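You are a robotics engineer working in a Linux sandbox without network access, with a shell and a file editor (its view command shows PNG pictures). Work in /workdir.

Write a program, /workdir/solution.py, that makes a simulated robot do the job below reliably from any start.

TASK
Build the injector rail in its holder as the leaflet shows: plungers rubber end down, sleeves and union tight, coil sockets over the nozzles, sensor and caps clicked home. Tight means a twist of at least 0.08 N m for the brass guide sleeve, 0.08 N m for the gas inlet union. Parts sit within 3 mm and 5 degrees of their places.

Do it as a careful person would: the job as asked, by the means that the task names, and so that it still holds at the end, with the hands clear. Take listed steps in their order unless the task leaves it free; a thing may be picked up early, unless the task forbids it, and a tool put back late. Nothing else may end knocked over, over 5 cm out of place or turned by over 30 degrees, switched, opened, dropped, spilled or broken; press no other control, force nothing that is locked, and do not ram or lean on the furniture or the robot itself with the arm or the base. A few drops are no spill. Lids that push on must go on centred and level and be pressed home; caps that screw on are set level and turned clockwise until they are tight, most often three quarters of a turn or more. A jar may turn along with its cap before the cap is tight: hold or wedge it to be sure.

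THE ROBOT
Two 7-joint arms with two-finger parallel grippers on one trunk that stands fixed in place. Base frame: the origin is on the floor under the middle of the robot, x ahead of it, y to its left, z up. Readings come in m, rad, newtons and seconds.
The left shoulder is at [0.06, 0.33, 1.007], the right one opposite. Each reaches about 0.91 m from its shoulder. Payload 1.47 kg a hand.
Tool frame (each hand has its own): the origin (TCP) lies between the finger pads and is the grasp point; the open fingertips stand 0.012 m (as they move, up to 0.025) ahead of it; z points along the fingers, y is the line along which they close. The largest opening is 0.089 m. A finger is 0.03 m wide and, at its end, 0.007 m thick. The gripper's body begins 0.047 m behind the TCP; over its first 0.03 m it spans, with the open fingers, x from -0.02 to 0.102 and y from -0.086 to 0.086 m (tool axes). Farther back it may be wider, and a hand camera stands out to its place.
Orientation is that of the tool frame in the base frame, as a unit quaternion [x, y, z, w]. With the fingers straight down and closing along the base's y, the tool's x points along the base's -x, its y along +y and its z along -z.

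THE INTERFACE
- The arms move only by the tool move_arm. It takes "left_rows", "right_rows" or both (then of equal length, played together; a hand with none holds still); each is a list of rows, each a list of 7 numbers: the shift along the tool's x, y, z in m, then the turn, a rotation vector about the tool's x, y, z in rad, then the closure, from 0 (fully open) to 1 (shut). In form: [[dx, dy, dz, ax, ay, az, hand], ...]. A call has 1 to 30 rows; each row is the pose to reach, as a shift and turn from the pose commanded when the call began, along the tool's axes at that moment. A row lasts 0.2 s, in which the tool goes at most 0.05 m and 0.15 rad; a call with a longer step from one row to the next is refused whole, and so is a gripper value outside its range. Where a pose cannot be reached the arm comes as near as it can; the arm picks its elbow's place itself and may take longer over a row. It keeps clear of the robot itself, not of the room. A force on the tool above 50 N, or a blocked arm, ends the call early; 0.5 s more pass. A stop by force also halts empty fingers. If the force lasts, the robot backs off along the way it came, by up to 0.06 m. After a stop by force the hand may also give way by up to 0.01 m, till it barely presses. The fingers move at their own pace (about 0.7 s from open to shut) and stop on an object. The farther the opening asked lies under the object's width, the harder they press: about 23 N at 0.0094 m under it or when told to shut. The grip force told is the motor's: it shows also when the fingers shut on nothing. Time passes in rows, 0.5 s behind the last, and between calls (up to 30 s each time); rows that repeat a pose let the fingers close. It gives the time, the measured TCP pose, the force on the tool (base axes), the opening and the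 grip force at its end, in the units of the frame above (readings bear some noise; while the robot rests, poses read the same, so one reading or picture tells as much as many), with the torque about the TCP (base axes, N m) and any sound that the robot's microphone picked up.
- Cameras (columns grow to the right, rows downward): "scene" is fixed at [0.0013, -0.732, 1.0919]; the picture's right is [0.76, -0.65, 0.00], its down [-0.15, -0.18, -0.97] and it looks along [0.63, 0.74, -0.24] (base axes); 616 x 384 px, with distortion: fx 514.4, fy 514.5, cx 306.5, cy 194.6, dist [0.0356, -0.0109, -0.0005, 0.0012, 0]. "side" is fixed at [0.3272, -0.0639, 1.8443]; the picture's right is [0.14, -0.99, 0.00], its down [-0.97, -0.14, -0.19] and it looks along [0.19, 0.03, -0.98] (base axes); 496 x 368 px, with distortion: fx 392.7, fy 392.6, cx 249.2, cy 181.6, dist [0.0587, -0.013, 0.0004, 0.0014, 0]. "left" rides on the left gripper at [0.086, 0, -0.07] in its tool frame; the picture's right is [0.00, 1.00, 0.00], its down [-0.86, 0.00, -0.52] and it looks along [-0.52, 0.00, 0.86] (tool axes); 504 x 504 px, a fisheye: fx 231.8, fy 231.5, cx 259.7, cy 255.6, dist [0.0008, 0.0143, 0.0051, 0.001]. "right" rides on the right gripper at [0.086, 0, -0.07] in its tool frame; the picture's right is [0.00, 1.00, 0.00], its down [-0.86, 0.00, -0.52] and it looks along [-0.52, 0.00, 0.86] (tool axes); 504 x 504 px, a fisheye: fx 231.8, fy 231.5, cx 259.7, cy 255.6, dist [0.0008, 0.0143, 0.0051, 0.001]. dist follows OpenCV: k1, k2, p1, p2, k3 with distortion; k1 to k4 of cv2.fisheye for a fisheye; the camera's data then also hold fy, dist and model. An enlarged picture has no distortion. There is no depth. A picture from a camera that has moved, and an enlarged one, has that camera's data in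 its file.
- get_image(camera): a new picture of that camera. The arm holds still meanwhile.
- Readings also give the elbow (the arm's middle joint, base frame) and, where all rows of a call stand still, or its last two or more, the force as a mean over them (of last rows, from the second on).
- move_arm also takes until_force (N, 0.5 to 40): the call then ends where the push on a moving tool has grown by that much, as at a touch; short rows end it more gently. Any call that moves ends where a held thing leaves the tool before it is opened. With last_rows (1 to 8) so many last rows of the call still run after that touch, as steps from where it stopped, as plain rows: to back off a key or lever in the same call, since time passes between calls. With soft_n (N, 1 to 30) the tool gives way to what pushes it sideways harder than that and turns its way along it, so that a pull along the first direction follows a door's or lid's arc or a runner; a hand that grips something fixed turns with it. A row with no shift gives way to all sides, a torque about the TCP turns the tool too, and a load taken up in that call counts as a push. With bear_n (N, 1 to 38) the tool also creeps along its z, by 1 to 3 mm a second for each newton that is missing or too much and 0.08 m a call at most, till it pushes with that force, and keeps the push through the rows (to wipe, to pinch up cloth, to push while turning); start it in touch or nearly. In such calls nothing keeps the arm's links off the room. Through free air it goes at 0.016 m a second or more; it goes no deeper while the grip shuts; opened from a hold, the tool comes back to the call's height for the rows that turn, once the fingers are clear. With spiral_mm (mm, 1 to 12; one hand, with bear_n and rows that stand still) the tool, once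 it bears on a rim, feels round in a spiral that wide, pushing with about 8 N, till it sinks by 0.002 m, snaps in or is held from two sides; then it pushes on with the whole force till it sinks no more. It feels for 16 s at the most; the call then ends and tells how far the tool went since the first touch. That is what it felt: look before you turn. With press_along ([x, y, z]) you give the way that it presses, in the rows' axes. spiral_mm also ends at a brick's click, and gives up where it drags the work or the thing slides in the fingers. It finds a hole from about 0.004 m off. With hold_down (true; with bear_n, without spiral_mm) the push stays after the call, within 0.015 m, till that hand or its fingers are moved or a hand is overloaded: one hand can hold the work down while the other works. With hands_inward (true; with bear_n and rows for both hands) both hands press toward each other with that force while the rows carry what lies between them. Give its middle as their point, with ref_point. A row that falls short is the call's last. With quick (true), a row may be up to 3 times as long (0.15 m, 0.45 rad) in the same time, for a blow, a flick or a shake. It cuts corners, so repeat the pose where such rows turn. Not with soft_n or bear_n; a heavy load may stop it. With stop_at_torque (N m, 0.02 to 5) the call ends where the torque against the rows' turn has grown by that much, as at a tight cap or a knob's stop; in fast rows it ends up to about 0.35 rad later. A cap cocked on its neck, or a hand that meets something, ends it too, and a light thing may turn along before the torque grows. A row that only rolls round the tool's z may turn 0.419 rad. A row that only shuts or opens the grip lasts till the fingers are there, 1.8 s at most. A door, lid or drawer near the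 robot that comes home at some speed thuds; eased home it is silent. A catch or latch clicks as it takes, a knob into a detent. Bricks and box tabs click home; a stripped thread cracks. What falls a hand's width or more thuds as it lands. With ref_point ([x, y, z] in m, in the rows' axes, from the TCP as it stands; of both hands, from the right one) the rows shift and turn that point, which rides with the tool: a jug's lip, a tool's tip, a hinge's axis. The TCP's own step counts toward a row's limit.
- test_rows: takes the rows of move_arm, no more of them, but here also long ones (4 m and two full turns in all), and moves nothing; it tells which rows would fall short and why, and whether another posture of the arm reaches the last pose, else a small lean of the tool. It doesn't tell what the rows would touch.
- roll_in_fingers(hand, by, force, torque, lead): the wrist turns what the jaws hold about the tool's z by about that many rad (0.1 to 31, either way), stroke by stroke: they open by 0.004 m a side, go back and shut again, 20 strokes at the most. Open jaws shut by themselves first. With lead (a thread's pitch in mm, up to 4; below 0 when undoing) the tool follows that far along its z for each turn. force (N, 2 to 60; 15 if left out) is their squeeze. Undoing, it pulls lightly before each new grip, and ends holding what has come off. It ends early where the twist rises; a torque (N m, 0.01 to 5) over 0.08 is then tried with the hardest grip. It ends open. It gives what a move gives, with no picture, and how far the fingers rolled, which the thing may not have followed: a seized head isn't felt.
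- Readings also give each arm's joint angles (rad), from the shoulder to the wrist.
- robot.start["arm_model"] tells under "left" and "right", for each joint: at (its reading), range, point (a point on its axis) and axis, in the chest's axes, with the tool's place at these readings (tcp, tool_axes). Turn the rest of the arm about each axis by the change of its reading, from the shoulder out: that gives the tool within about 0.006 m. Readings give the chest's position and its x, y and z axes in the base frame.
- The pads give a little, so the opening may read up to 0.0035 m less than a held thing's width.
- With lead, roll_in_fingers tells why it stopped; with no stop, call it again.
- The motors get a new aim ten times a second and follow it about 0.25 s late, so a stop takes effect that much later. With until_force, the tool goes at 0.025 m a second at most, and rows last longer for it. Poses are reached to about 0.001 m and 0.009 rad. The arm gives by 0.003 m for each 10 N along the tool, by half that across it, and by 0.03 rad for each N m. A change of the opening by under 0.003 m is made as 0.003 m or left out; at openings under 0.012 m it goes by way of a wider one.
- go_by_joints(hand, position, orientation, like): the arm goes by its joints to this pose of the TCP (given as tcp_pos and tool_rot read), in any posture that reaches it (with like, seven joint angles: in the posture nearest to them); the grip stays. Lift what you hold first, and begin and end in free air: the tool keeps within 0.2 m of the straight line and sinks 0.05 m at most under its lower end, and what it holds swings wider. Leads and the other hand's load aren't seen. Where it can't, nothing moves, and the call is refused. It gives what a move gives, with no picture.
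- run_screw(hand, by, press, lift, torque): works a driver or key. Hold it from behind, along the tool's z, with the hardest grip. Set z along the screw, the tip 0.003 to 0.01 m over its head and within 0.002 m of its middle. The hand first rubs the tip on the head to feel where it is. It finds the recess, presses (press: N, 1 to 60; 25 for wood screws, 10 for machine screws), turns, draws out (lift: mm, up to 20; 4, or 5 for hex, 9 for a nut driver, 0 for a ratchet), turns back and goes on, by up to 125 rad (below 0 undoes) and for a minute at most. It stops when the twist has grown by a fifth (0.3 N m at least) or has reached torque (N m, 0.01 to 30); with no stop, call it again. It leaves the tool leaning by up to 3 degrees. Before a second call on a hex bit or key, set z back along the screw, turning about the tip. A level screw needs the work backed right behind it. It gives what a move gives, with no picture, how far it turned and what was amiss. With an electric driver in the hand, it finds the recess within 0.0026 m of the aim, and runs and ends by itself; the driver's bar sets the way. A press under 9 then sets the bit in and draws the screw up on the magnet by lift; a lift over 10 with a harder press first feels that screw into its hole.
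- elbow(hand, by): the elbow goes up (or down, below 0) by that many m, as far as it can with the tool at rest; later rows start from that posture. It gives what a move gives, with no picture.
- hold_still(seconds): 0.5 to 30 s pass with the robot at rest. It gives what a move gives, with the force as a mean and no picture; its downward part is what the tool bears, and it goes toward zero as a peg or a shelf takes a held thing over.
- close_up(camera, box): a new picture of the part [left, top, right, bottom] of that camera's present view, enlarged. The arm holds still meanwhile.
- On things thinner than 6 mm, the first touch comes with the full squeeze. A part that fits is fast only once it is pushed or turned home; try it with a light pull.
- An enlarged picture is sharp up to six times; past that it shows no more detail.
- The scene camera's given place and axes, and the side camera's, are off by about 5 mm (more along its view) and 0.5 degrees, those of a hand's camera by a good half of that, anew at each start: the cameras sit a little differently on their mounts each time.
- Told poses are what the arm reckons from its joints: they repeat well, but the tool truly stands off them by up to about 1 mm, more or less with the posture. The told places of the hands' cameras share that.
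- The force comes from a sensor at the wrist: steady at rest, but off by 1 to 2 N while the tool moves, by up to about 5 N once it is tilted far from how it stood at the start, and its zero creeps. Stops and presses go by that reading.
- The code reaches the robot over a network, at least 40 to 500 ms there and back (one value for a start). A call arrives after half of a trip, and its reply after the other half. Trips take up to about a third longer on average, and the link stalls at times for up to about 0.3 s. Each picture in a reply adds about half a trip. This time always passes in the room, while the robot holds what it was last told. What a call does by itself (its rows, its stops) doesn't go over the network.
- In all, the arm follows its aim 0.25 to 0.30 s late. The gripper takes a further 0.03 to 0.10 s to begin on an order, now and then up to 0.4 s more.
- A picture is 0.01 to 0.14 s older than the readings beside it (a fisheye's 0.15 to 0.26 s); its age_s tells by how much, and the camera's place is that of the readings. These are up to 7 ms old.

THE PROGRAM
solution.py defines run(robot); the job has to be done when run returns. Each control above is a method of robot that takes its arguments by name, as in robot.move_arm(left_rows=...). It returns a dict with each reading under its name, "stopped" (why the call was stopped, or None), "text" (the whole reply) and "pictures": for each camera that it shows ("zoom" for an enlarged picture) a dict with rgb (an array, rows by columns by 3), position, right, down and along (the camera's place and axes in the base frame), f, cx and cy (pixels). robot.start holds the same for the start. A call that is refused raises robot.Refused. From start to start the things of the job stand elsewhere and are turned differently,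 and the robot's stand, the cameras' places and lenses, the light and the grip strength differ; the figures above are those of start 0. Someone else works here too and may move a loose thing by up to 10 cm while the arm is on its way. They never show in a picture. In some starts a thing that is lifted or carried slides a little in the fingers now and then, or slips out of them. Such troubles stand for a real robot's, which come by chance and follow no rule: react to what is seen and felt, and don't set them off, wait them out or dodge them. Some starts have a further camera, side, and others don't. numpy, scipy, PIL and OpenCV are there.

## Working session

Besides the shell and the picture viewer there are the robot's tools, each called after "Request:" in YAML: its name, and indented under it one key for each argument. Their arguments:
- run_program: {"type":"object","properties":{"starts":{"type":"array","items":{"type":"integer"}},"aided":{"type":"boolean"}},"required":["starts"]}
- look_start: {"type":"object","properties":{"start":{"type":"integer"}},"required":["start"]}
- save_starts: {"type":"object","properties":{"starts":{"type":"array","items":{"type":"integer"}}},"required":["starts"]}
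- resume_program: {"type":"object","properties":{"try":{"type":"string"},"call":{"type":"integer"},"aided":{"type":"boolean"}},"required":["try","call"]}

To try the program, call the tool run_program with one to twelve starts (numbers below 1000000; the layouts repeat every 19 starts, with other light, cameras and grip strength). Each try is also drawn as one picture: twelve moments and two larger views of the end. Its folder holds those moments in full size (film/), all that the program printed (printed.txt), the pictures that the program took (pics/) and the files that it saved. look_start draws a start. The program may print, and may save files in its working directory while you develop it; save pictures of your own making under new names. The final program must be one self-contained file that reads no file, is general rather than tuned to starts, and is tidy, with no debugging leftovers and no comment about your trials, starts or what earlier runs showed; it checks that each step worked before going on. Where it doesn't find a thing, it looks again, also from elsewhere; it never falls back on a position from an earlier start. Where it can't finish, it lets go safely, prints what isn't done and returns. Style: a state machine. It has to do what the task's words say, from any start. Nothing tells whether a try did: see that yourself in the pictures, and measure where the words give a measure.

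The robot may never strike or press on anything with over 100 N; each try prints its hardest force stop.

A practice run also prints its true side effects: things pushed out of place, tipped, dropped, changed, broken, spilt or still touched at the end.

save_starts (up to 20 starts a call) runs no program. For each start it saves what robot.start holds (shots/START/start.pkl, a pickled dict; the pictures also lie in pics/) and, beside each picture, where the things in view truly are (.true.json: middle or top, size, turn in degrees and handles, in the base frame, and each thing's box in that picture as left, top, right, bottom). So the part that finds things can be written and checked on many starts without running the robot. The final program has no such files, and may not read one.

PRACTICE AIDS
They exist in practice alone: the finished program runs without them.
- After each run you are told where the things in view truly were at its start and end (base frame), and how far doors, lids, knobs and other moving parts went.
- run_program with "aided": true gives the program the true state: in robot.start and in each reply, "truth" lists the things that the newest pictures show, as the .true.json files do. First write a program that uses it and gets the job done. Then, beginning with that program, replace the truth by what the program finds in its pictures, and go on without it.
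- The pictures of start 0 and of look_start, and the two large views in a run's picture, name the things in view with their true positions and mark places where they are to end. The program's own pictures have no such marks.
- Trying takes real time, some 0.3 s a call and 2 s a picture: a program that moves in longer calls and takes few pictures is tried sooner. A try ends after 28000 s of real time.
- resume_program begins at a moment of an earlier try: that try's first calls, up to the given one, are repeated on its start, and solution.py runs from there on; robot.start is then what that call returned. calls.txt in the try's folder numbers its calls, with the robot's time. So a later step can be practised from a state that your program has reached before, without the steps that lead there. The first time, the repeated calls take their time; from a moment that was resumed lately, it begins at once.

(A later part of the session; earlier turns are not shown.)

```bash
cd /workdir && n=$(grep -n "^ *604 move_arm" runs/040_start113/trace.txt | cut -d: -f1); sed -n "$((n-24)),$((n+32))p" runs/040_start113/trace.txt | sed -E 's/ +/ /g; s/stops so far: 1, the hardest at 52 N//' | cut -c1-250; ls runs/040_start113/0{59,60,61,62}*.jpg | xargs -n1 basename | tr '\n' ' '
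```

```text
 work share 0.81 [-0.11 -0.71 -0.36] [-0.01 0. 0.05]
 measure cap share 0.85 n 1 first 0.85 d [-1.42 0.15 0.86] [ 0.02 -0.07 -0.6 ]
PLAN call 582 t 1396 real 982
APPROACH call 582 t 1396 real 982 cap [ 0.55 -0.04 0.01] tilt 0 left jaws 0 lean 0 open 33.8 -> cap B
 measure cap share 0.88 n 1 first 0.88 d [0.03 0.1 0.18] [ 0.01 -0.01 -0.75]
 work share 0.87 [ 0.64 0.32 -0.06] [0. 0. 0.]
PLAN call 585 t 1400 real 984
APPROACH call 585 t 1400 real 984 cap [ 0.55 -0.04 0.01] tilt 0 left jaws 0 lean 0 open 33.8 -> cap B
 measure cap share 0.89 n 1 first 0.89 d [-0.38 -0.38 -0.05] [-0. 0. 0.15]
GRASP call 588 t 1403 real 986
 measure cap share 0.81 n 1 first 0.81 d [-0.18 0.16 -0.23] [ 0. -0. -0.51]
ALIGN call 592 t 1410 real 990
 measure cap load share 0.80 n 1 first 0.80 d [-0.52 0.21 0.31] [ 0.02 -0.63 0.01]
 work share 0.85 [-0.16 -0.67 0.07] [-0. -0. 0.]
 measure cap load share 0.83 n 1 first 0.83 d [-0.05 0.13 0.42] [ 0.02 -0.15 0.01]
 work share 0.82 [ 0.06 0.02 -0.14] [-0. -0. 0.]
INSERT call 597 t 1416 real 995
 598 move_arm {'until_force': 5} TOUCH w20.0 [-0.3 0.7 0.2] [ 0.27 -0.19 5.22] [ 0.12 -0.3 0. ]
 measure cap load share 0.83 n 1 first 0.83 d [ 0.13 -0.05 -0.5 ] [-0.01 0.03 0. ]
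 600 move_arm {'bear_n': 8, 'spiral_mm': 3.5} the left tool went since the first touch: [-0.0001, 0.0003, -0.0052] stopped in row 3 (left hand): it sank and bears again, or is held from two sides; the commanded pose is now the measured one w20.0 [0.2
 measure cap load share 0.78 n 9 first 0.58 d [ 0.57 -0.16 -0.73] [ -0.09 -19.03 -0.02]
FASTEN call 601 t 1424 real 1006
 602 move_arm {'until_force': 15} TOUCH w19.6 [-2.1 0.9 1.1] [-0.27 0.44 1.88] [10.07 15.68 -0. ]
 603 move_arm {'until_force': 22} w19.6 [-7.5 4. 20.9] [ 3.43 -0.27 -2.13] [ 9.7 14.83 -0. ]
 604 move_arm {'until_force': 28}  stopped in row 11 (left hand): the force on the tool passed its limit at 52 N (the readings are from after the stop); the commanded pose is now the measured one w19.6 [-4.6 1.5 3.4] [ 3.76 -0.49 -2.22] [ 9.39 15.4 -
 605 move_arm {}  w26.6 [0.2 0.2 0.2] 
 606 move_arm {}  w26.6 [0. 0.2 0.2] 
 607 move_arm {}  w0.0 [0.1 0.3 0.3] 
 608 move_arm {}  w0.0 [0.1 0.3 0.2] 
 609 move_arm {'until_force': 18} heard: snap  TOUCH w0.0 [-0.1 0.4 0.7] 
 610 move_arm {}  w0.0 [0.2 0.3 0.1] 
 611 move_arm {}  w26.6 [0.3 0.4 0.1] 
 612 move_arm {}  w26.6 [0.1 0.3 0.1] 
VERIFY call 612 t 1446 real 1025
 work share 0.80 [-0.23 0.13 -0.82] [-0. -0. 0.06]
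 measure cap share 0.88 n 1 first 0.88 d [-0.57 -0.14 0.92] [ 0. -0.13 -0.7 ]
PLAN call 613 t 1446 real 1026
APPROACH call 613 t 1446 real 1026 cap [ 0.48 -0.11 0.01] tilt 0 left jaws 0 lean 0 open 33.8 -> cap C
 615 move_arm {}  w34.0 [0.1 0.3 0.1] 
 measure cap share 0.89 n 1 first 0.89 d [-0.32 0.02 -0.21] [-0. -0.01 -0.89]
GRASP call 616 t 1450 real 1029
 617 move_arm {'until_force': 6}  w34.0 [0.1 0.3 0.2] 
 measure cap share 0.82 n 1 first 0.82 d [-0.03 -0.33 -0.12] [-0. -0.01 1.78]
 619 move_arm {}  w20.0 [0.2 0.3 0.2] 
 620 move_arm {}  w20.0 [0. 0.2 0. ] [-153.35 -139.18 -43.63] [-0.01 -0.08 0. ]
ALIGN call 620 t 1457 real 1032
 622 move_arm {}  w20.0 [0.2 0.4 0.1] [ 0.06 0.2 22.91] [-0.01 -0.08 0. ]
 measure cap load share 0.78 n 1 first 0.78 d [-0.55 0.26 -0.02] [ 0.02 -0.64 0. ]
 work share 0.83 [ 0.12 -0.11 0.61] [ 0. -0. -0.01]
 624 move_arm {}  w20.0 [0.3 0.2 0.2] [-0.59 0.33 11.81] [-0.01 0.08 -0. ]
 measure cap load share 0.79 n 1 first 0.79 d [-0.14 -0.12 0.5 ] [-0.02 -0.29 0. ]
 work share 0.80 [-0.15 0.21 0.05] [-0. -0. -0.04]
INSERT call 625 t 1463 real 1037
 626 move_arm {'until_force': 5}  TOUCH w20.0 [0.1 0.3 0.1] [-0.42 -0.21 4.66] [0.15 0.45 0. ]
 measure cap load share 0.83 n 1 first 0.83 d [ 0.34 -0.06 -0.56] [ 0.01 -0.7 -0. ]
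 628 move_arm {'bear_n': 8, 'spiral_mm': 3.5} the left tool went since the first touch: [-0.0012, 0.0002, -0.0061]  w19.6 [2.6 3.4 7.9] [-0.42 -0.27 -0.79] [ 0.74 0.16 -0. ]
 measure cap load share 0.75 n 1 first 0.75 d [ 0.51 0.13 -2.28] [-0. -7.88 -0. ]
0590_grasp_cap_164.jpg 0595_align_cap_165.jpg 0597_align_cap_166.jpg 0599_insert_cap_167.jpg 0601_insert_cap_168.jpg 0613_verify_cap_169.jpg 0616_approach_cap_170.jpg 0618_grasp_cap_171.jpg 0623_align_cap_172.jpg 0625_align_cap_173.jpg 0627_insert_cap_174.jpg 0629_insert_cap_175.jpg 
```

```bash
cd /workdir; ls; wc -l src/*.py; cat src/i_job.py
```

```text
__pycache__
data
dev
pics
runs
shots
solution.py
src
start0
   221 src/a_geometry.py
   240 src/b_things.py
   169 src/c_arm.py
   217 src/d_camera.py
   184 src/e_vision.py
   272 src/f_scene.py
   288 src/g_planner.py
   244 src/h_hand.py
   375 src/i_job.py
     6 src/z_run.py
  2216 total


# ---------------------------------------------------------------- the job

TIGHTENING_TWIST, THREAD_PITCH = 0.13, 1.5
MOST_SETBACKS, MOST_TRANSFERS = 40, 130
SEARCH_SPOTS = grid((0.42, 0.6, 0.78), np.arange(-0.45, 0.46, 0.18), [0.0])
SWEEP_SHIFTS = ((0, 0, 0), (0.07, 0.09, 0), (-0.05, -0.09, 0))
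TROUBLES = (Setback, ArithmeticError, LookupError, RuntimeError, ValueError, cv2.error)


class State(Enum):
    SURVEY = auto()
    PLAN = auto()
    SEARCH = auto()
    APPROACH = auto()
    GRASP = auto()
    PUT_DOWN = auto()
    ALIGN = auto()
    INSERT = auto()
    FASTEN = auto()
    VERIFY = auto()
    RECOVER = auto()
    INSPECT = auto()
    FINISH = auto()
    DONE = auto()


class Job:
    """The state machine. Each state is a method of the same name, which gives the next state."""

    def __init__(self, robot):
        self.robot, self.scene, readings = robot, Scene(), dict(robot.start)
        self.hands = [Hand(robot, hand, readings, self.scene) for hand in HANDS]
        self.planner = Planner(self.scene, self.hands)
        self.state, self.hand = State.SURVEY, self.hands[0]
        self.transfer = self.last_seen = None
        self.fastened = False
        self.setbacks = self.retries = self.transfers = self.sweeps = self.second_looks = self.inspections = 0

    def advance(self):
        """Runs the present state. After a setback the job recovers; after too many, only to put its load down."""
        try:
            self.state = getattr(self, self.state.name.lower())()
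        except (*TROUBLES, self.robot.Refused) as trouble:
            print(f"{self.state.name.lower()}: {trouble}")
            self.learn_from(trouble)
            goes_on = self.setbacks < MOST_SETBACKS + (3 if self.hand.load else 0)
            self.state = State.RECOVER if goes_on else State.FINISH

    def learn_from(self, trouble):
        """Forgets where a lost part was, and bans the pose that did not work, unless a part merely slipped."""
        self.setbacks += 1
        self.retries += 1
        if isinstance(trouble, Lost):
            self.scene.things = [thing for thing in self.scene.things if thing is not trouble.thing]
            self.last_seen = trouble.thing.middle
        if isinstance(trouble, Slipped):
            return
        if self.state in (State.APPROACH, State.GRASP):
            self.planner.banned.append((self.hand, self.transfer.grip.tool(self.transfer.thing)))
        elif self.state in (State.PUT_DOWN, State.ALIGN):
            self.planner.banned.append((self.hand, self.transfer.tool_at_goal))

    def use(self, hand):
        """Clears the bench for one hand, and has that hand start out in an easy posture."""
        if hand is not self.hand or hand.twist > 0.8:
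            self.hand.park()
            self.hand = hand

    # ------------------------------------------------------------ finding out what to do

    def survey(self):
        """Calibrates the cameras and finds all things on the bench."""
        scene, views = self.scene, []
        scene.things.clear()
        for hand in self.hands:
            hand.park()
        for self.hand in self.hands:
            own = self.hand.survey(-0.015 * min(self.setbacks, 4) * EX)
            self.hand.park()
            self.hand.eye.calibrate(own)
            views += own
        scene.outline_bench(views)
        scene.find_leaflet(views)
        scene.explain(views)
        scene.search(views, (HOLDER, BLOCK, RAIL))
        scene.outline_clutter(views)
        scene.search(views, SMALL_PARTS)
        if not scene.all(HOLDER) or not scene.all(LEAFLET):
            scene.bench = None
            raise Setback("the holder or the leaflet is not to be seen")
        self.last_seen = scene.all(HOLDER)[0].middle
        return State.SEARCH

    def look_round(self, spot, border):
        """Looks for the missing parts round a spot, and gives the places of doubtful finds."""
        scene = self.scene
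        self.use(min(self.hands, key=lambda hand: np.linalg.norm(spot - hand.shoulder) - 0.1 * (hand is self.hand)))
        self.hand.closure = 0.0
        views = self.hand.views_round(spot, max(kind.shape.radius for kind in scene.missing()) + border)
        if not views:
            return []
        scene.outline_bench(views)
        scene.forget_moved(views)
        scene.explain(views)
        return scene.search(views, KINDS, SURE - 0.04 * self.sweeps, anyhow=True)

    def search(self):
        """Looks for missing parts, first where one was last seen and then ever farther from there.
        A doubtful find gets a closer look."""
        spots = SEARCH_SPOTS + SWEEP_SHIFTS[self.sweeps] if self.sweeps < len(SWEEP_SHIFTS) else []
        spots, examined = sorted(spots, key=lambda spot: np.linalg.norm(spot - self.last_seen)), []
        for spot in [self.last_seen * (1, 1, 0), *spots]:
            for doubt in self.look_round(spot, 0.12)[:3] if self.scene.missing() else ():
                if self.scene.missing() and all(np.linalg.norm(doubt - other) > 0.03 for other in examined):
                    examined.append(doubt)
                    self.look_round(doubt, 0.04)
        if not self.scene.missing() or not spots:
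            return State.PLAN
        self.sweeps += 1
        return State.SEARCH

    def plan(self):
        """Chooses the next transfer for the first step of the leaflet that is not done."""
        seats = [seat for seat in self.scene.seats if not seat.part]
        if not seats:
            return State.INSPECT
        kind, self.retries = seats[0].kind, 0
        self.transfers += 1
        if self.transfers < MOST_TRANSFERS:
            self.transfer = self.planner.next_transfer([seat for seat in seats if seat.kind is kind])
            if self.transfer:
                return State.APPROACH
            if self.planner.banned:
                self.planner.banned.clear()
                return State.PLAN
            parts = [part for part in self.scene.loose() if part.kind is kind]
            if parts and self.second_looks < 2:
                self.second_looks += 1
                raise Lost(parts[0], "seems out of reach and gets a second look")
        print(f"There is no way to bring a {kind.name} to its seat.")
        return State.FINISH

    # ------------------------------------------------------------ taking a part and putting it down

    def approach(self):
        """Goes over the part and measures it and its neighbours afresh."""
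        part, grip = self.transfer.thing, self.transfer.grip
        self.use(hand := grip.hand)
        planned = grip.tool(part)
        hand.closure = closure_for(grip.opening)
        hand.travel(planned.shifted(UP * STANDOFF))
        neighbours = list(self.scene.blockers(hand_shape(grip.opening), planned, 8 * MM, [part]))
        views = [hand.look_at(part, 35 * MM if neighbours else 10 * MM)]
        if not hand.measure(part, views):
            raise Lost(part, "is not where it was")
        if hand.turn_round(part, views):
            return State.PLAN
        if any(thing.kind is HOLDER or thing in self.scene.built() for thing in neighbours):
            hand.measure_work(views)
        for thing in neighbours:
            if thing.kind is BLOCK or thing in self.scene.loose():
                hand.measure(thing, views)
        self.planner.begin(part)
        grip.opening = self.planner.opening_for(grip, part, grip.tool(part))
        if grip.opening:
            return State.GRASP
        self.planner.banned.append((hand, planned))
        return State.PLAN

    def grasp(self):
        """Lowers the fingers round the part, shuts them and lifts it, unless it is in its seat already."""
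        hand, part, grip, seat = self.hand, self.transfer.thing, self.transfer.grip, self.transfer.seat
        tool = grip.tool(part)
        hand.closure, hand.sounds = closure_for(grip.opening), ""
        hand.feel(tool.shifted(UP * 0.8 * STANDOFF), tool, force=6, step=5 * MM)
        if not hand.is_at(tool):
            raise Setback(f"something is in the way of the fingers at a {part.kind.name}")
        hand.measure(part, [hand.look_at(part)])
        hand.grasp(part, grip)
        if seat and seat.holds(part):
            return State.INSERT
        hand.rise(STANDOFF)
        return State.ALIGN if seat else State.PUT_DOWN

    def put_down(self):
        """Sets the load on its spot on the bench, lets go and makes sure that it stays as it was set."""
        hand, part, goal = self.hand, self.hand.load, self.transfer.goal
        hand.travel(self.transfer.tool_at_goal.shifted(UP * 0.025))
        seen = hand.measure_load([hand.look_at(part)])
        tool = hand.pose.turned(shortest_turn(part.pose.R @ goal.R[2], UP), part.middle)
        tool = tool.shifted(-UP * hand.lowest(tool))
        hand.feel(tool.shifted(UP * 8 * MM), tool.shifted(-UP * 3 * MM), force=4, step=3 * MM)
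        if hand.lowest(hand.pose) > 2 * MM:
            hand.feel(tool.shifted(-UP * 3 * MM), force=6, step=3 * MM)
        if seen and hand.lowest(hand.pose) > 3 * MM * (1 + self.retries):
            raise Setback(f"something is in the way under a {part.kind.name}")
        hand.release(14 * MM)
        part.pose = part.settled().pose
        hand.rise(STANDOFF)
        views = [hand.look_at(part)]
        if not hand.measure(part, views):
            raise Lost(part, "did not stay as it was set down")
        hand.turn_round(part, views)
        return State.PLAN

    # ------------------------------------------------------------ fitting a part

    def tool_over_seat(self, height):
        return self.transfer.seat.pose_for(self.hand.load, height) @ self.hand.hold.inverse()

    def check_load(self, views):
        if not self.hand.measure_load(views):
            raise Setback(f"the {self.hand.load.kind.name} cannot be made out in the fingers")

    def views_of_seat(self):
        """Pictures of the part together with what it goes into."""
        hand, part, seat = self.hand, self.transfer.thing, self.transfer.seat
        mouth = seat.pose.p + UP * min(seat.depth, 16 * MM)
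        views = [hand.eye.close_view((mouth + 2 * part.middle) / 3, part.shape.radius + 18 * MM)]
        if seat.kind is RAIL:
            views.append(hand.eye.close_view(part.middle + hand.pose.R[:, 0] * 0.1, 0.045))
        return views

    def measure_holder(self):
        """The rail would hide its holder, so the hand measures that from beside it."""
        hand, holder = self.hand, self.scene.all(HOLDER)[0]
        hand.travel(hand.raised(self.transfer.tool_at_goal.shifted(-0.08 * EX), CLEARANCES[0]))
        views = [hand.eye.close_view(holder.middle + hand.pose.R[:, 0] * along, 0.07) for along in (0.11, 0.02, -0.08)]
        if not hand.measure_work(views):
            raise Setback("the holder cannot be made out")

    def align(self):
        """Brings the load over its seat, correcting by the camera on the way down."""
        hand, seat = self.hand, self.transfer.seat
        if seat.kind is RAIL:
            self.measure_holder()
        hand.travel(self.transfer.tool_at_goal.shifted(UP * (seat.depth + HOVER)))
        for look in range(4):
            views = self.views_of_seat()
            self.check_load(views)
            if seat.kind is not RAIL and not hand.measure_work(views):
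                raise Setback(f"the seat of the {seat.name} cannot be made out")
            aside, _, angle = seat.misses(hand.load)
            if look and aside < 1.5 * MM and angle < np.radians(1.5):
                return State.INSERT
            tool = self.tool_over_seat(seat.depth + 5 * MM)
            hand.go(Pose((*tool.p[:2], max(tool.p[2], hand.pose.p[2])), tool.R), tool)
        raise Setback(f"the {seat.name} does not come to rest over its seat")

    def insert(self):
        """Lowers the load into its seat; where it catches on a rim, feels round for the way in."""
        hand, part, seat = self.hand, self.hand.load, self.transfer.seat
        start = self.tool_over_seat(min(seat.misses(part)[1], seat.depth + 2 * MM))
        beyond = (8 if seat.fastening == "screw" else 4) * MM
        touched = hand.feel(start, self.tool_over_seat(seat.slack - beyond), force=5)
        tolerance = min(3 * MM, (seat.depth - seat.slack) / 4.5)
        for _ in range(5):
            self.check_load([hand.look_at(part)])
            left = seat.misses(part)[1] - seat.slack
            if left < tolerance:
                return State.FASTEN
            if touched:
                hand.spiral(8)
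                touched, tolerance = False, max(tolerance, 2 * MM)
            else:
                hand.rise(2 * MM)
                touched = hand.feel(hand.pose.shifted(-UP * (left + 6 * MM)), force=5)
        raise Setback(f"the {seat.name} does not go in")

    def fasten(self):
        """Screws or clicks the part home, and lets go of it."""
        hand, part, seat = self.hand, self.hand.load, self.transfer.seat
        self.fastened = {"screw": self.screw_tight, "click": self.click_home, None: lambda: True}[seat.fastening]()
        hand.release(seat.room)
        part.pose = seat.pose_for(part)
        hand.rise(part.top + 12 * MM - hand.lowest(hand.pose))
        return State.VERIFY

    def screw_tight(self):
        self.hand.load = None
        for twist in (TIGHTENING_TWIST, TIGHTENING_TWIST, 0.1):
            reply = self.hand.call("roll_in_fingers", hand=self.hand.hand, by=25.0, torque=twist, lead=THREAD_PITCH)
            if reply["stopped"]:
                return "rose" in reply["stopped"]
        return False

    def click_home(self):
        """Presses ever harder until the click is heard: first with the part held, then on its top."""
        hand, part, seat = self.hand, self.hand.load, self.transfer.seat

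        def clicks_at(force):
            hand.feel(hand.pose.shifted(-UP * 0.02), force=force, step=2 * MM)
            return "snap" in hand.sounds

        if "snap" in hand.sounds or any(clicks_at(force) for force in (15, 22, 28)):
            return True
        hand.release(seat.room)
        part.pose = seat.pose_for(part, seat.slack)
        hand.rise(part.top + 8 * MM - hand.lowest(hand.pose))
        hand.set_opening(0.0)
        over = Pose((*part.middle[:2], part.top + finger_tip(0.0) + 4 * MM), hand.pose.R)
        for force in (18, 25, 32):
            hand.go(over)
            if clicks_at(force):
                break
        hand.rise(8 * MM)
        return "snap" in hand.sounds

    def is_home(self, seat, part, views):
        """Measures a part in its seat and tells whether it sits as it should."""
        spins = (0, 0.35, 0.7) if seat.fastening == "screw" else (0,)
        starts = [seat.pose_for(part, height) @ Pose(R=turn(UP * spin)) for height in (0, 5 * MM) for spin in spins]
        if not self.hand.measure(part, views, IN_A_SEAT, starts, reach=4 * MM):
            seat.part = None
            raise Lost(part, "is not in its seat")
        self.hand.turn_round(part, views)
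        aside, height, angle = seat.misses(part)
        return aside < seat.play and abs(height) < 2 * MM and angle < np.radians(2 if seat.kind is RAIL else 3.2)

    def verify(self):
        part, seat = self.transfer.thing, self.transfer.seat
        views = self.views_of_seat()
        if seat.kind is not RAIL:
            self.hand.measure_work(views)
        if not self.is_home(seat, part, views) or not self.fastened:
            raise Setback(f"the {seat.name} is not home")
        seat.take(part)
        return State.PLAN

    def inspect(self):
        """Looks over the finished rail; a part that does not sit as it should is fitted anew."""
        self.inspections += 1
        rail = self.scene.all(RAIL)[0]
        self.hand.closure = 0.0
        views = self.hand.views_round(rail.middle, rail.shape.radius)
        self.hand.measure_work(views)
        for seat in self.scene.seats:
            if seat.kind in (COIL, CAP, SENSOR, UNION) and not self.is_home(seat, seat.part, views):
                print(f"inspect: the {seat.name} has shifted")
                seat.part = None
        return State.PLAN if len(self.scene.built()) < len(self.scene.seats) and self.inspections < 3 else State.FINISH

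    # ------------------------------------------------------------ when things go wrong, and at the end

    def recover(self):
        """Backs off; a part that is still held goes back onto the bench for a fresh grip."""
        hand = self.hand
        hand.rise(3 * MM)
        hand.feel(hand.pose.shifted(UP * max(0.0, 0.1 - hand.lowest(hand.pose))), force=8, step=5 * MM)
        if self.scene.bench is None:
            return State.SURVEY
        if not hand.load:
            return State.SEARCH
        load, grip = hand.load, self.transfer.grip
        self.planner.begin(load)
        for swing, anyhow in ((load.settling, False), (np.eye(3), True)):
            for self.transfer in self.planner.put_downs(load, grip, hand.pose, swing, load.middle, anyhow):
                return State.PUT_DOWN
        return State.FINISH

    def finish(self):
        """Lets go safely, takes the hands clear and says what is not done."""
        hand = self.hand
        with suppress(*TROUBLES, self.robot.Refused):
            if hand.load:
                hand.feel(hand.pose.shifted(-UP * (hand.lowest(hand.pose) + 2 * MM)), force=4)
                hand.release(14 * MM)
                hand.rise(2 * STANDOFF)
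        with suppress(*TROUBLES, self.robot.Refused):
            hand.park()
        undone = [seat.name for seat in self.scene.seats if not seat.part]
        print("Not done: " + ", ".join(undone) if undone else "The injector rail is built.")
        return State.DONE
```

```bash
cd /workdir; cat src/h_hand.py src/c_arm.py
```

```text
# ---------------------------------------------------------------- what a hand can do

CLEARANCES, DETOURS, TRAVEL_MARGIN = (0.065, 0.09, 0.115, 0.16), (0, 0.06, 0.15, 0.25), 12 * MM
FAINT, SEEN, WELL_SEEN = 0.2, 0.45, 0.72
IN_THE_FINGERS = np.array([1 * MM, 0.4 * MM, 1.5 * MM, 0.008, 0.04, 0.01])
BOLTED = np.array([2 * MM, 2 * MM, 1 * MM, 0.001, 0.001, 0.004])
PARK = (0.3, 0.52, 0.32, 1.3, 0, 0)
# Where the left hand goes to see its half of the bench: x, y, z, yaw and the lean about x and y. The right mirrors it.
SURVEY = (
    (0.40, 0.12, 0.28, 0.5, 0, 0), (0.55, 0.06, 0.28, 0.1, 0, 0), (0.62, 0.12, 0.28, 0.3, 0, -0.15),
    (0.68, 0.32, 0.28, 0.4, 0, -0.15), (0.64, 0.44, 0.28, 0.9, 0, 0), (0.45, 0.42, 0.28, 0.8, 0, 0),
    (0.46, 0.42, 0.24, 1.9, 0.35, 0), (0.42, 0.40, 0.28, 3.0, 0, 0), (0.55, 0.42, 0.28, 4.4, 0, 0),
    (0.50, 0.22, 0.24, 4.6, -0.35, 0), (0.42, 0.14, 0.28, 3.4, 0, 0), (0.45, 0.25, 0.24, 2.0, 0, 0.3),
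    (0.52, 0.28, 0.28, 0.8, 0, 0))


class NoWay(Setback):
    """A hand cannot get to a goal."""


class Lost(Setback):
    """A part is not where it was."""

    def __init__(self, thing, how):
        super().__init__(f"a {thing.kind.name} {how}")
        self.thing = thing


class Slipped(Lost):
    """A part has left the fingers."""


class Hand(Arm):
    """An arm at work in the scene, with its camera and the load that it holds."""

    def __init__(self, robot, hand, readings, scene):
        super().__init__(robot, hand, readings)
        self.scene, self.eye = scene, Eye(self, robot.start["pictures"][hand])
        self.load = self.hold = self.load_width = None
        self.sounds = ""

    def call(self, control, **arguments):
        reply = super().call(control, **arguments)
        self.sounds += reply.get("heard") or ""
        if self.load:
            self.load.pose = self.pose @ self.hold
            if self.width < 0.6 * self.load_width:
                dropped, self.load = self.load, None
                raise Slipped(dropped, "slipped out of the fingers")
        return reply

    # ------------------------------------------------------------ moving through free air

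    def go(self, *goals):
        step = 0.03 if self.load else 0.045
        reply = self.follow(self.route(goals), step)
        if not reply["stopped"] and not self.is_at(goals[-1]) and np.linalg.norm(self.pose.p - goals[-1].p) < 0.02:
            reply = self.follow(self.route(goals[-1:]), step)
        if reply["stopped"] or not self.is_at(goals[-1]):
            raise Setback(f"the {self.hand} hand did not get to its goal: {reply['stopped'] or 'out of reach'}")

    def lowest(self, tool):
        """The height of the lowest point of the hand and its load at a tool pose."""
        corners = hand_shape(self.width).corners
        if self.load:
            corners = np.vstack([corners, self.hold.to_world(self.load.shape.corners)])
        return tool.to_world(corners)[:, 2].min()

    def raised(self, tool, clearance):
        """The pose over a tool pose that is so far clear of the bench, drawn in as far as the arm needs it."""
        tool = tool.shifted(UP * max(0.0, clearance - self.lowest(tool)))
        while self.posture(tool.p, tool.R)[0] < 0.005:
            tool = tool.shifted(unit((self.shoulder - tool.p) * (1, 1, 0)) * 3 * MM)
        return tool

    def clears(self, tool, margin=TRAVEL_MARGIN):
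        return (self.scene.hand_fits(self, tool, self.width, margin, [self.load])
                and (not self.load or self.scene.fits(self.load.shape, tool @ self.hold, margin, [self.load])))

    def drawn_in(self, tool, distance, clearance):
        """A pose nearer to the robot, where the leaflet is out of the way; the nearer, the less it leans."""
        yaw, lean = yaw_and_lean(tool.R)
        place = tool.p - EX * np.clip(tool.p[0] - 0.4, 0, distance)
        return self.raised(Pose(place, tool_axes(yaw, lean * (1 - distance / DETOURS[-1]))), clearance)

    def way_to(self, goal):
        """The corners of a way up, across and down to a goal that is clear and that the joints allow, or None."""
        for detour in DETOURS:
            for clearance in CLEARANCES:
                up, over = (self.raised(pose, clearance) for pose in (self.pose, goal))
                corners = [up, *(self.drawn_in(end, detour, clearance) for end in (up, over) if detour), over, goal]
                across = [up, *between(up, self.route(corners[:-1])[1:], 0.025)]
                if all(self.lowest(pose) > 0.8 * CLEARANCES[0] and self.clears(pose) for pose in across):
                    if self.can_follow(self.route(corners)):
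                        return corners
                    break
        return None

    def hub(self, tool):
        """The pose high over the bench's near side that leads to a tool pose, with the fingers down."""
        foot = self.shoulder * (1, 1, 0)
        outward = unit(np.array([max(tool.p[0], 0.5), tool.p[1], 0]) - foot)
        return Pose(foot + 0.42 * outward + 0.25 * UP, tool_axes(yaw_and_lean(tool.R)[0]))

    def swing_to(self, station):
        """Gets well clear of the bench, then goes by the joints to a station as high, which untwists the arm."""
        if self.lowest(self.pose) < CLEARANCES[-1]:
            hub = self.hub(self.pose)
            if corners := self.way_to(hub):
                self.go(*corners)
            else:
                self.feel(self.raised(self.pose, CLEARANCES[-1]), Pose(hub.p, self.pose.R), force=8, step=5 * MM)
        if self.lowest(self.pose) < CLEARANCES[-2]:
            raise NoWay(f"the {self.hand} hand cannot get clear of the bench")
        self.go_by_joints(station)

    def travel(self, goal):
        """Goes to a goal; where there is no way from here, from a fresh posture."""
        here = self.pose
        if np.linalg.norm((goal.p - here.p)[:2]) < 8 * MM and here.angle_to(goal) < 0.2:
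            return self.go(goal)
        corners = self.way_to(goal)
        if not corners:
            self.swing_to(self.hub(goal))
            corners = self.way_to(goal)
        if not corners:
            raise NoWay(f"the {self.hand} hand finds no free way")
        return self.go(*corners)

    def station(self, x, y, z, yaw, lean_x, lean_y):
        return Pose((x, y * self.side, z), tool_axes(yaw * self.side, (lean_x * self.side, lean_y, 0)))

    def park(self):
        """Goes to the side of the bench and, if it can, untwists the arm there."""
        station = self.station(*PARK)
        if not self.is_at(station) and (corners := self.way_to(station)):
            self.go(*corners)
        if not self.is_at(station):
            self.swing_to(station)
        elif self.twist > 0.3:
            with suppress(self.robot.Refused):
                self.go_by_joints(station)

    def rise(self, height):
        """Goes straight up, as far as the arm reaches."""
        self.follow([self.pose.shifted(UP * max(height, 0))], 0.015)

    # ------------------------------------------------------------ touching

    def feel(self, *goals, force, step=4 * MM):
        """Moves gently through the goals and tells whether a touch has ended the move."""
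        return bool(self.follow(goals, step, until_force=force)["stopped"])

    def spiral(self, force):
        """Feels round for the hole on whose rim the load bears, and pushes the load in."""
        self.call("move_arm", **self.rows([self.pose] * 3), bear_n=force, spiral_mm=3.5)

    def grasp(self, thing, grip):
        """Shuts the fingers, which centre the thing and square it."""
        closing, width, middle = thing.kind.jaws[grip.jaws]
        self.set_opening(0.0)
        if not width - 2.5 * MM < self.width < grip.width(thing) + (8 if thing.askew else 2.5) * MM:
            self.set_opening(grip.opening)
            raise Lost(thing, "is not between the fingers")
        hold = self.pose.inverse() @ thing.pose
        if (thing.askew or grip.skew) and self.width < width + MM:
            across = EY - hold.axis * hold.axis[1] if closing is None else hold.R @ closing
            hold = hold.turned(shortest_turn(across, EY * np.sign(across[1])), hold.to_world(middle))
        self.hold = hold.shifted(-EY * hold.to_world(middle)[1])
        self.load, self.load_width = thing, self.width

    def release(self, play):
        self.load = None
        self.set_opening(self.load_width + play)
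        if abs(self.pose.R[2, 1]) > 0.5:
            self.follow([self.pose @ Pose(-UP * STANDOFF)], 5 * MM)

    # ------------------------------------------------------------ looking

    def survey(self, shift):
        views = []
        for station in SURVEY:
            self.go(self.station(*station).shifted(shift))
            views.append(self.eye.wide_view())
        return views

    def views_round(self, spot, radius):
        """Pictures of the bench round a spot, from three sides or as near to them as the hand gets."""
        inward, views = unit((self.shoulder - spot) * (1, 1, 0)), []
        for swing in (-1.3, 0, 1.3):
            tools = [Pose(spot * (1, 1, 0) + UP * 0.2 + inward * back, tool_axes(heading(inward) + swing))
                     for back in (*np.arange(0, 0.4, 0.02), -0.05, -0.1, -0.15)]
            for tool in islice((tool for tool in tools if self.strain(tool.p, tool.R) < 1 and self.clears(tool)), 1):
                with suppress(NoWay):
                    self.travel(tool)
                    views.append(self.eye.close_view(spot, radius))
        return views

    def look_at(self, thing, border=10 * MM):
        return self.eye.close_view(thing.middle, thing.shape.radius + border)

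    def measure(self, thing, views, spread=None, starts=None, axes=np.eye(3), reach=5 * MM):
        """Updates a thing's pose from the best of the starts, if the views show it; tells whether they do."""
        if spread is None:
            spread = IN_ANY_POSE / 2 if thing.askew else ON_A_FLOOR
        covers, best, best_share = [other for other in self.scene.things if other is not thing], None, 0.0
        for start in starts or [thing.pose]:
            fitted, share = fit_edges(Thing(thing.kind, start), views, spread, axes, reach, covers)
            if share > best_share + 0.05:
                best, best_share = fitted, share
            if best_share > WELL_SEEN:
                break
        if best_share > SEEN:
            thing.pose = best.pose
        return best_share > SEEN

    def turn_round(self, thing, views):
        """Corrects a thing that was taken the wrong way round, and tells whether it was."""
        before, thing.pose = thing.pose, right_way_round(thing, views, self.scene.things)
        return thing.pose is not before

    def measure_load(self, views):
        """Finds how the load sits in the fingers, where it may have slid or swung; tells whether it is seen."""
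        tool, load = self.pose, self.load
        pads = tool.to_world(UP * (finger_tip(self.width) - 8 * MM))
        starts = [load.pose.turned(turn(tool.R[:, 1] * swing), pads).shifted(tool.axis * slide * MM)
                  for swing in (0, 0.2, -0.2) for slide in (0, 6, -6, 12)]
        seen = self.measure(load, views, IN_THE_FINGERS, starts, tool.R, 4 * MM)
        self.hold = tool.inverse() @ load.pose
        return seen

    def measure_work(self, views):
        """Updates where the holder and all that is built in it stand, as this hand sees them."""
        work = [*self.scene.built(), *self.scene.all(HOLDER)]
        riders = [part for part in work[1:-1] if views_of(part.corners, views, 1)]
        covers = [thing for thing in self.scene.things if thing not in (work[0], *riders)]
        fitted, share = fit_edges(work[0], views, BOLTED, reach=5 * MM, covers=covers, riders=riders)
        motion = fitted.pose @ work[0].pose.inverse()
        seen = share > (FAINT if fitted.kind is HOLDER else SEEN)
        for thing in work if seen else ():
            thing.pose = motion @ thing.pose
        return seen


# ---------------------------------------------------------------- arms

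UPPER_ARM, FOREARM, FOREARM_KINK, WRIST_OFFSET, TOOL_LENGTH = 0.2977, 0.3511, 0.222, 0.076, 0.2468
FULL_OPENING = 0.0888
USUAL_BENCH_HEIGHT = 0.74
DOWNWARD = np.diag([-1.0, 1.0, -1.0])


class Setback(Exception):
    """A step did not go as planned; the state machine takes stock and tries again."""


def tool_axes(yaw, lean=(0.0, 0.0, 0.0)):
    """Fingers down, turned by yaw about the vertical, then leaned by a level rotation vector."""
    return turn(lean) @ turn(UP * yaw) @ DOWNWARD


def yaw_and_lean(axes):
    upright = shortest_turn(UP, -axes[:, 2])
    return heading((upright.T @ axes @ DOWNWARD)[:, 0]), turn_vector(upright)


def closure_for(opening):
    """The gripper order that gives this opening."""
    return float(np.clip(1 - opening / FULL_OPENING, 0, 1))


def between(start, corners, step):
    """Poses along straight lines from the start through the corners, a row's step apart."""
    poses = []
    for corner in corners:
        swing = turn_vector(start.R.T @ corner.R)
        count = int(np.ceil(max(np.linalg.norm(corner.p - start.p) / step, np.linalg.norm(swing) / 0.13, 1e-9)))
        poses += [Pose(start.p + (corner.p - start.p) * part, start.R @ turn(swing * part))
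                  for part in np.arange(1, count + 1) / count]
        start = corner
    return poses


class Arm:
    """One arm with its gripper: what it can reach, and its moves. Heights count from the bench as it finds it."""

    def __init__(self, robot, hand, readings):
        self.robot, self.hand, self.readings = robot, hand, readings
        self.side = 1 if hand == "left" else -1
        self.told_shoulder = np.add(readings["chest position"], robot.start["arm_model"][hand]["point"][1])
        self.bench = USUAL_BENCH_HEIGHT
        self.closure = 0.0

    def reading(self, name):
        return np.array(self.readings[f"{self.hand}_{name}"])

    def told_pose(self):
        return Pose(self.reading("tcp_pos"), Rotation.from_quat(self.reading("tool_rot")).as_matrix())

    @property
    def pose(self):
        return self.told_pose().shifted(-UP * self.bench)

    @property
    def shoulder(self):
        return self.told_shoulder - UP * self.bench

    @property
    def width(self):
        return float(self.reading("width"))

    @property
    def twist(self):
        """How far the upper arm or the forearm has rolled; they wander as the arm moves about."""
        joints = self.reading("joint angles")
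        return max(abs(joints[2]), 0.4 * abs(joints[4]))

    def is_at(self, goal):
        return np.linalg.norm(goal.p - self.pose.p) < 3 * MM and self.pose.angle_to(goal) < 0.03

    def call(self, control, **arguments):
        reply = getattr(self.robot, control)(**arguments)
        self.readings.update(reply)
        return reply

    def posture(self, places, axes, swivel=0.0):
        """For tool poses: the reach to spare, the roll of the last joint, the bend of the wrist, the wrist's place,
        and the angle between the way that the wrist bends and straight down."""
        ahead = axes[..., 2]
        flange = places - TOOL_LENGTH * ahead
        forearm = unit(flange - self.shoulder)
        for _ in range(6):
            out = unit(forearm - (forearm * ahead).sum(-1, keepdims=True) * ahead)
            line = flange - WRIST_OFFSET * out - self.shoulder
            span = np.linalg.norm(line, axis=-1, keepdims=True)
            line = line / span
            rise = unit(UP - line[..., 2:] * line)
            rise = np.cos(swivel) * rise + np.sin(swivel) * self.side * np.cross(rise, line)
            cosine = (FOREARM ** 2 + span ** 2 - UPPER_ARM ** 2) / (2 * FOREARM * span)
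            dip = np.arccos(np.clip(cosine, -1, 1)) + FOREARM_KINK
            forearm = unit(forearm + np.cos(dip) * line - np.sin(dip) * rise)
        roll = np.arctan2(-(out * axes[..., 1]).sum(-1), (out * axes[..., 0]).sum(-1))
        bend = np.arccos(np.clip((forearm * ahead).sum(-1), -1, 1))
        over = np.sin(dip) * line + np.cos(dip) * rise
        askew = np.arccos(np.clip(-(over * ahead).sum(-1) / np.maximum(np.sin(bend), 1e-6), -1, 1))
        return UPPER_ARM + FOREARM - span[..., 0], roll, bend, flange - WRIST_OFFSET * out, askew

    def strain(self, places, axes):
        """For tool poses: 0 where the arm is at ease, more near its limits and infinite beyond them."""
        spare, roll, bend, wrist, askew = self.posture(places, axes)
        from_other_arm = np.linalg.norm(wrist - self.shoulder * (1, -1, 1), axis=-1)
        margins = np.array([(spare - 0.004) / 0.04, (0.45 - spare) / 0.08, (2.85 - np.abs(roll)) / 0.7,
                            (bend - 0.33) / 0.3, (2.5 - bend) / 0.4, (1.9 - askew) / 0.5,
                            (from_other_arm - 0.28) / 0.08])
        return np.where(margins.min(0) > 0, (np.maximum(1 - margins, 0) ** 2).sum(0), np.inf)

    def way(self, start, goal, roll):
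        """Poses along a straight line that turn the way round which keeps the last joint off its stops."""
        (yaw0, lean0), (yaw1, lean1) = yaw_and_lean(start.R), yaw_and_lean(goal.R)
        ways = []
        for swing in (yaw1 - yaw0 + np.pi) % (2 * np.pi) - np.pi + 2 * np.pi * np.array([0, -1, 1]):
            count = int(np.ceil((abs(swing) + np.linalg.norm(lean1 - lean0)) / 0.9 + 1e-9))
            poses = [Pose(start.p + (goal.p - start.p) * part,
                          tool_axes(yaw0 + swing * part, lean0 + (lean1 - lean0) * part))
                     for part in np.arange(count + 1) / count]
            rolls = self.posture(np.array([pose.p for pose in poses]), np.array([pose.R for pose in poses]), 0.4)[1]
            end = np.unwrap(np.r_[roll, rolls])[-1]
            ways.append((abs(end) + 0.03 * abs(swing), end, poses[1:]))
        return min(ways, key=lambda way: way[0])[1:]

    def route(self, goals):
        """The corners of a path from here through the goals."""
        poses, roll = [self.pose], -self.side * self.reading("joint angles")[6]
        for goal in goals:
            roll, more = self.way(poses[-1], goal, roll)
            poses += more
        return poses[1:]

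    def rows(self, poses):
        """Poses as rows, with turn vectors that run on smoothly past half a turn."""
        here, swing, rows = self.pose.inverse(), np.zeros(3), []
        for step in (here @ pose for pose in poses):
            short = turn_vector(step.R)
            long = short - 2 * np.pi * unit(short)
            swing = long if np.linalg.norm(long - swing) < np.linalg.norm(short - swing) else short
            rows.append([*step.p, *swing, self.closure])
        return {f"{self.hand}_rows": rows}

    def can_follow(self, corners):
        """Whether the joints allow this path, from the posture that the arm has now."""
        return "every row is in reach" in self.robot.test_rows(**self.rows(corners))["text"]

    def follow(self, corners, step, **options):
        """Goes along straight lines through the corners and comes to rest, unless it is stopped or falls short."""
        poses = between(self.pose, corners, step) + [corners[-1]] * 2
        while True:
            part, poses = poses[:24], poses[24:]
            reply = self.call("move_arm", **self.rows(part), **options)
            if reply["stopped"] or not poses or ("out of reach" in reply["text"] and not self.is_at(part[-1])):
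                return reply

    def go_by_joints(self, goal):
        """Goes to a pose near the shoulder, in the posture that has the elbow up."""
        like = [-self.side * heading(goal.p - self.shoulder), -0.6, 0.0, 2.3, 0.0, 1.4,
                -self.side * self.posture(goal.p, goal.R)[1]]
        self.call("go_by_joints", hand=self.hand, position=list(goal.p + UP * self.bench),
                  orientation=list(Rotation.from_matrix(goal.R).as_quat()), like=like)

    def set_opening(self, opening):
        self.closure = closure_for(opening)
        return self.call("move_arm", **self.rows([self.pose]))
```

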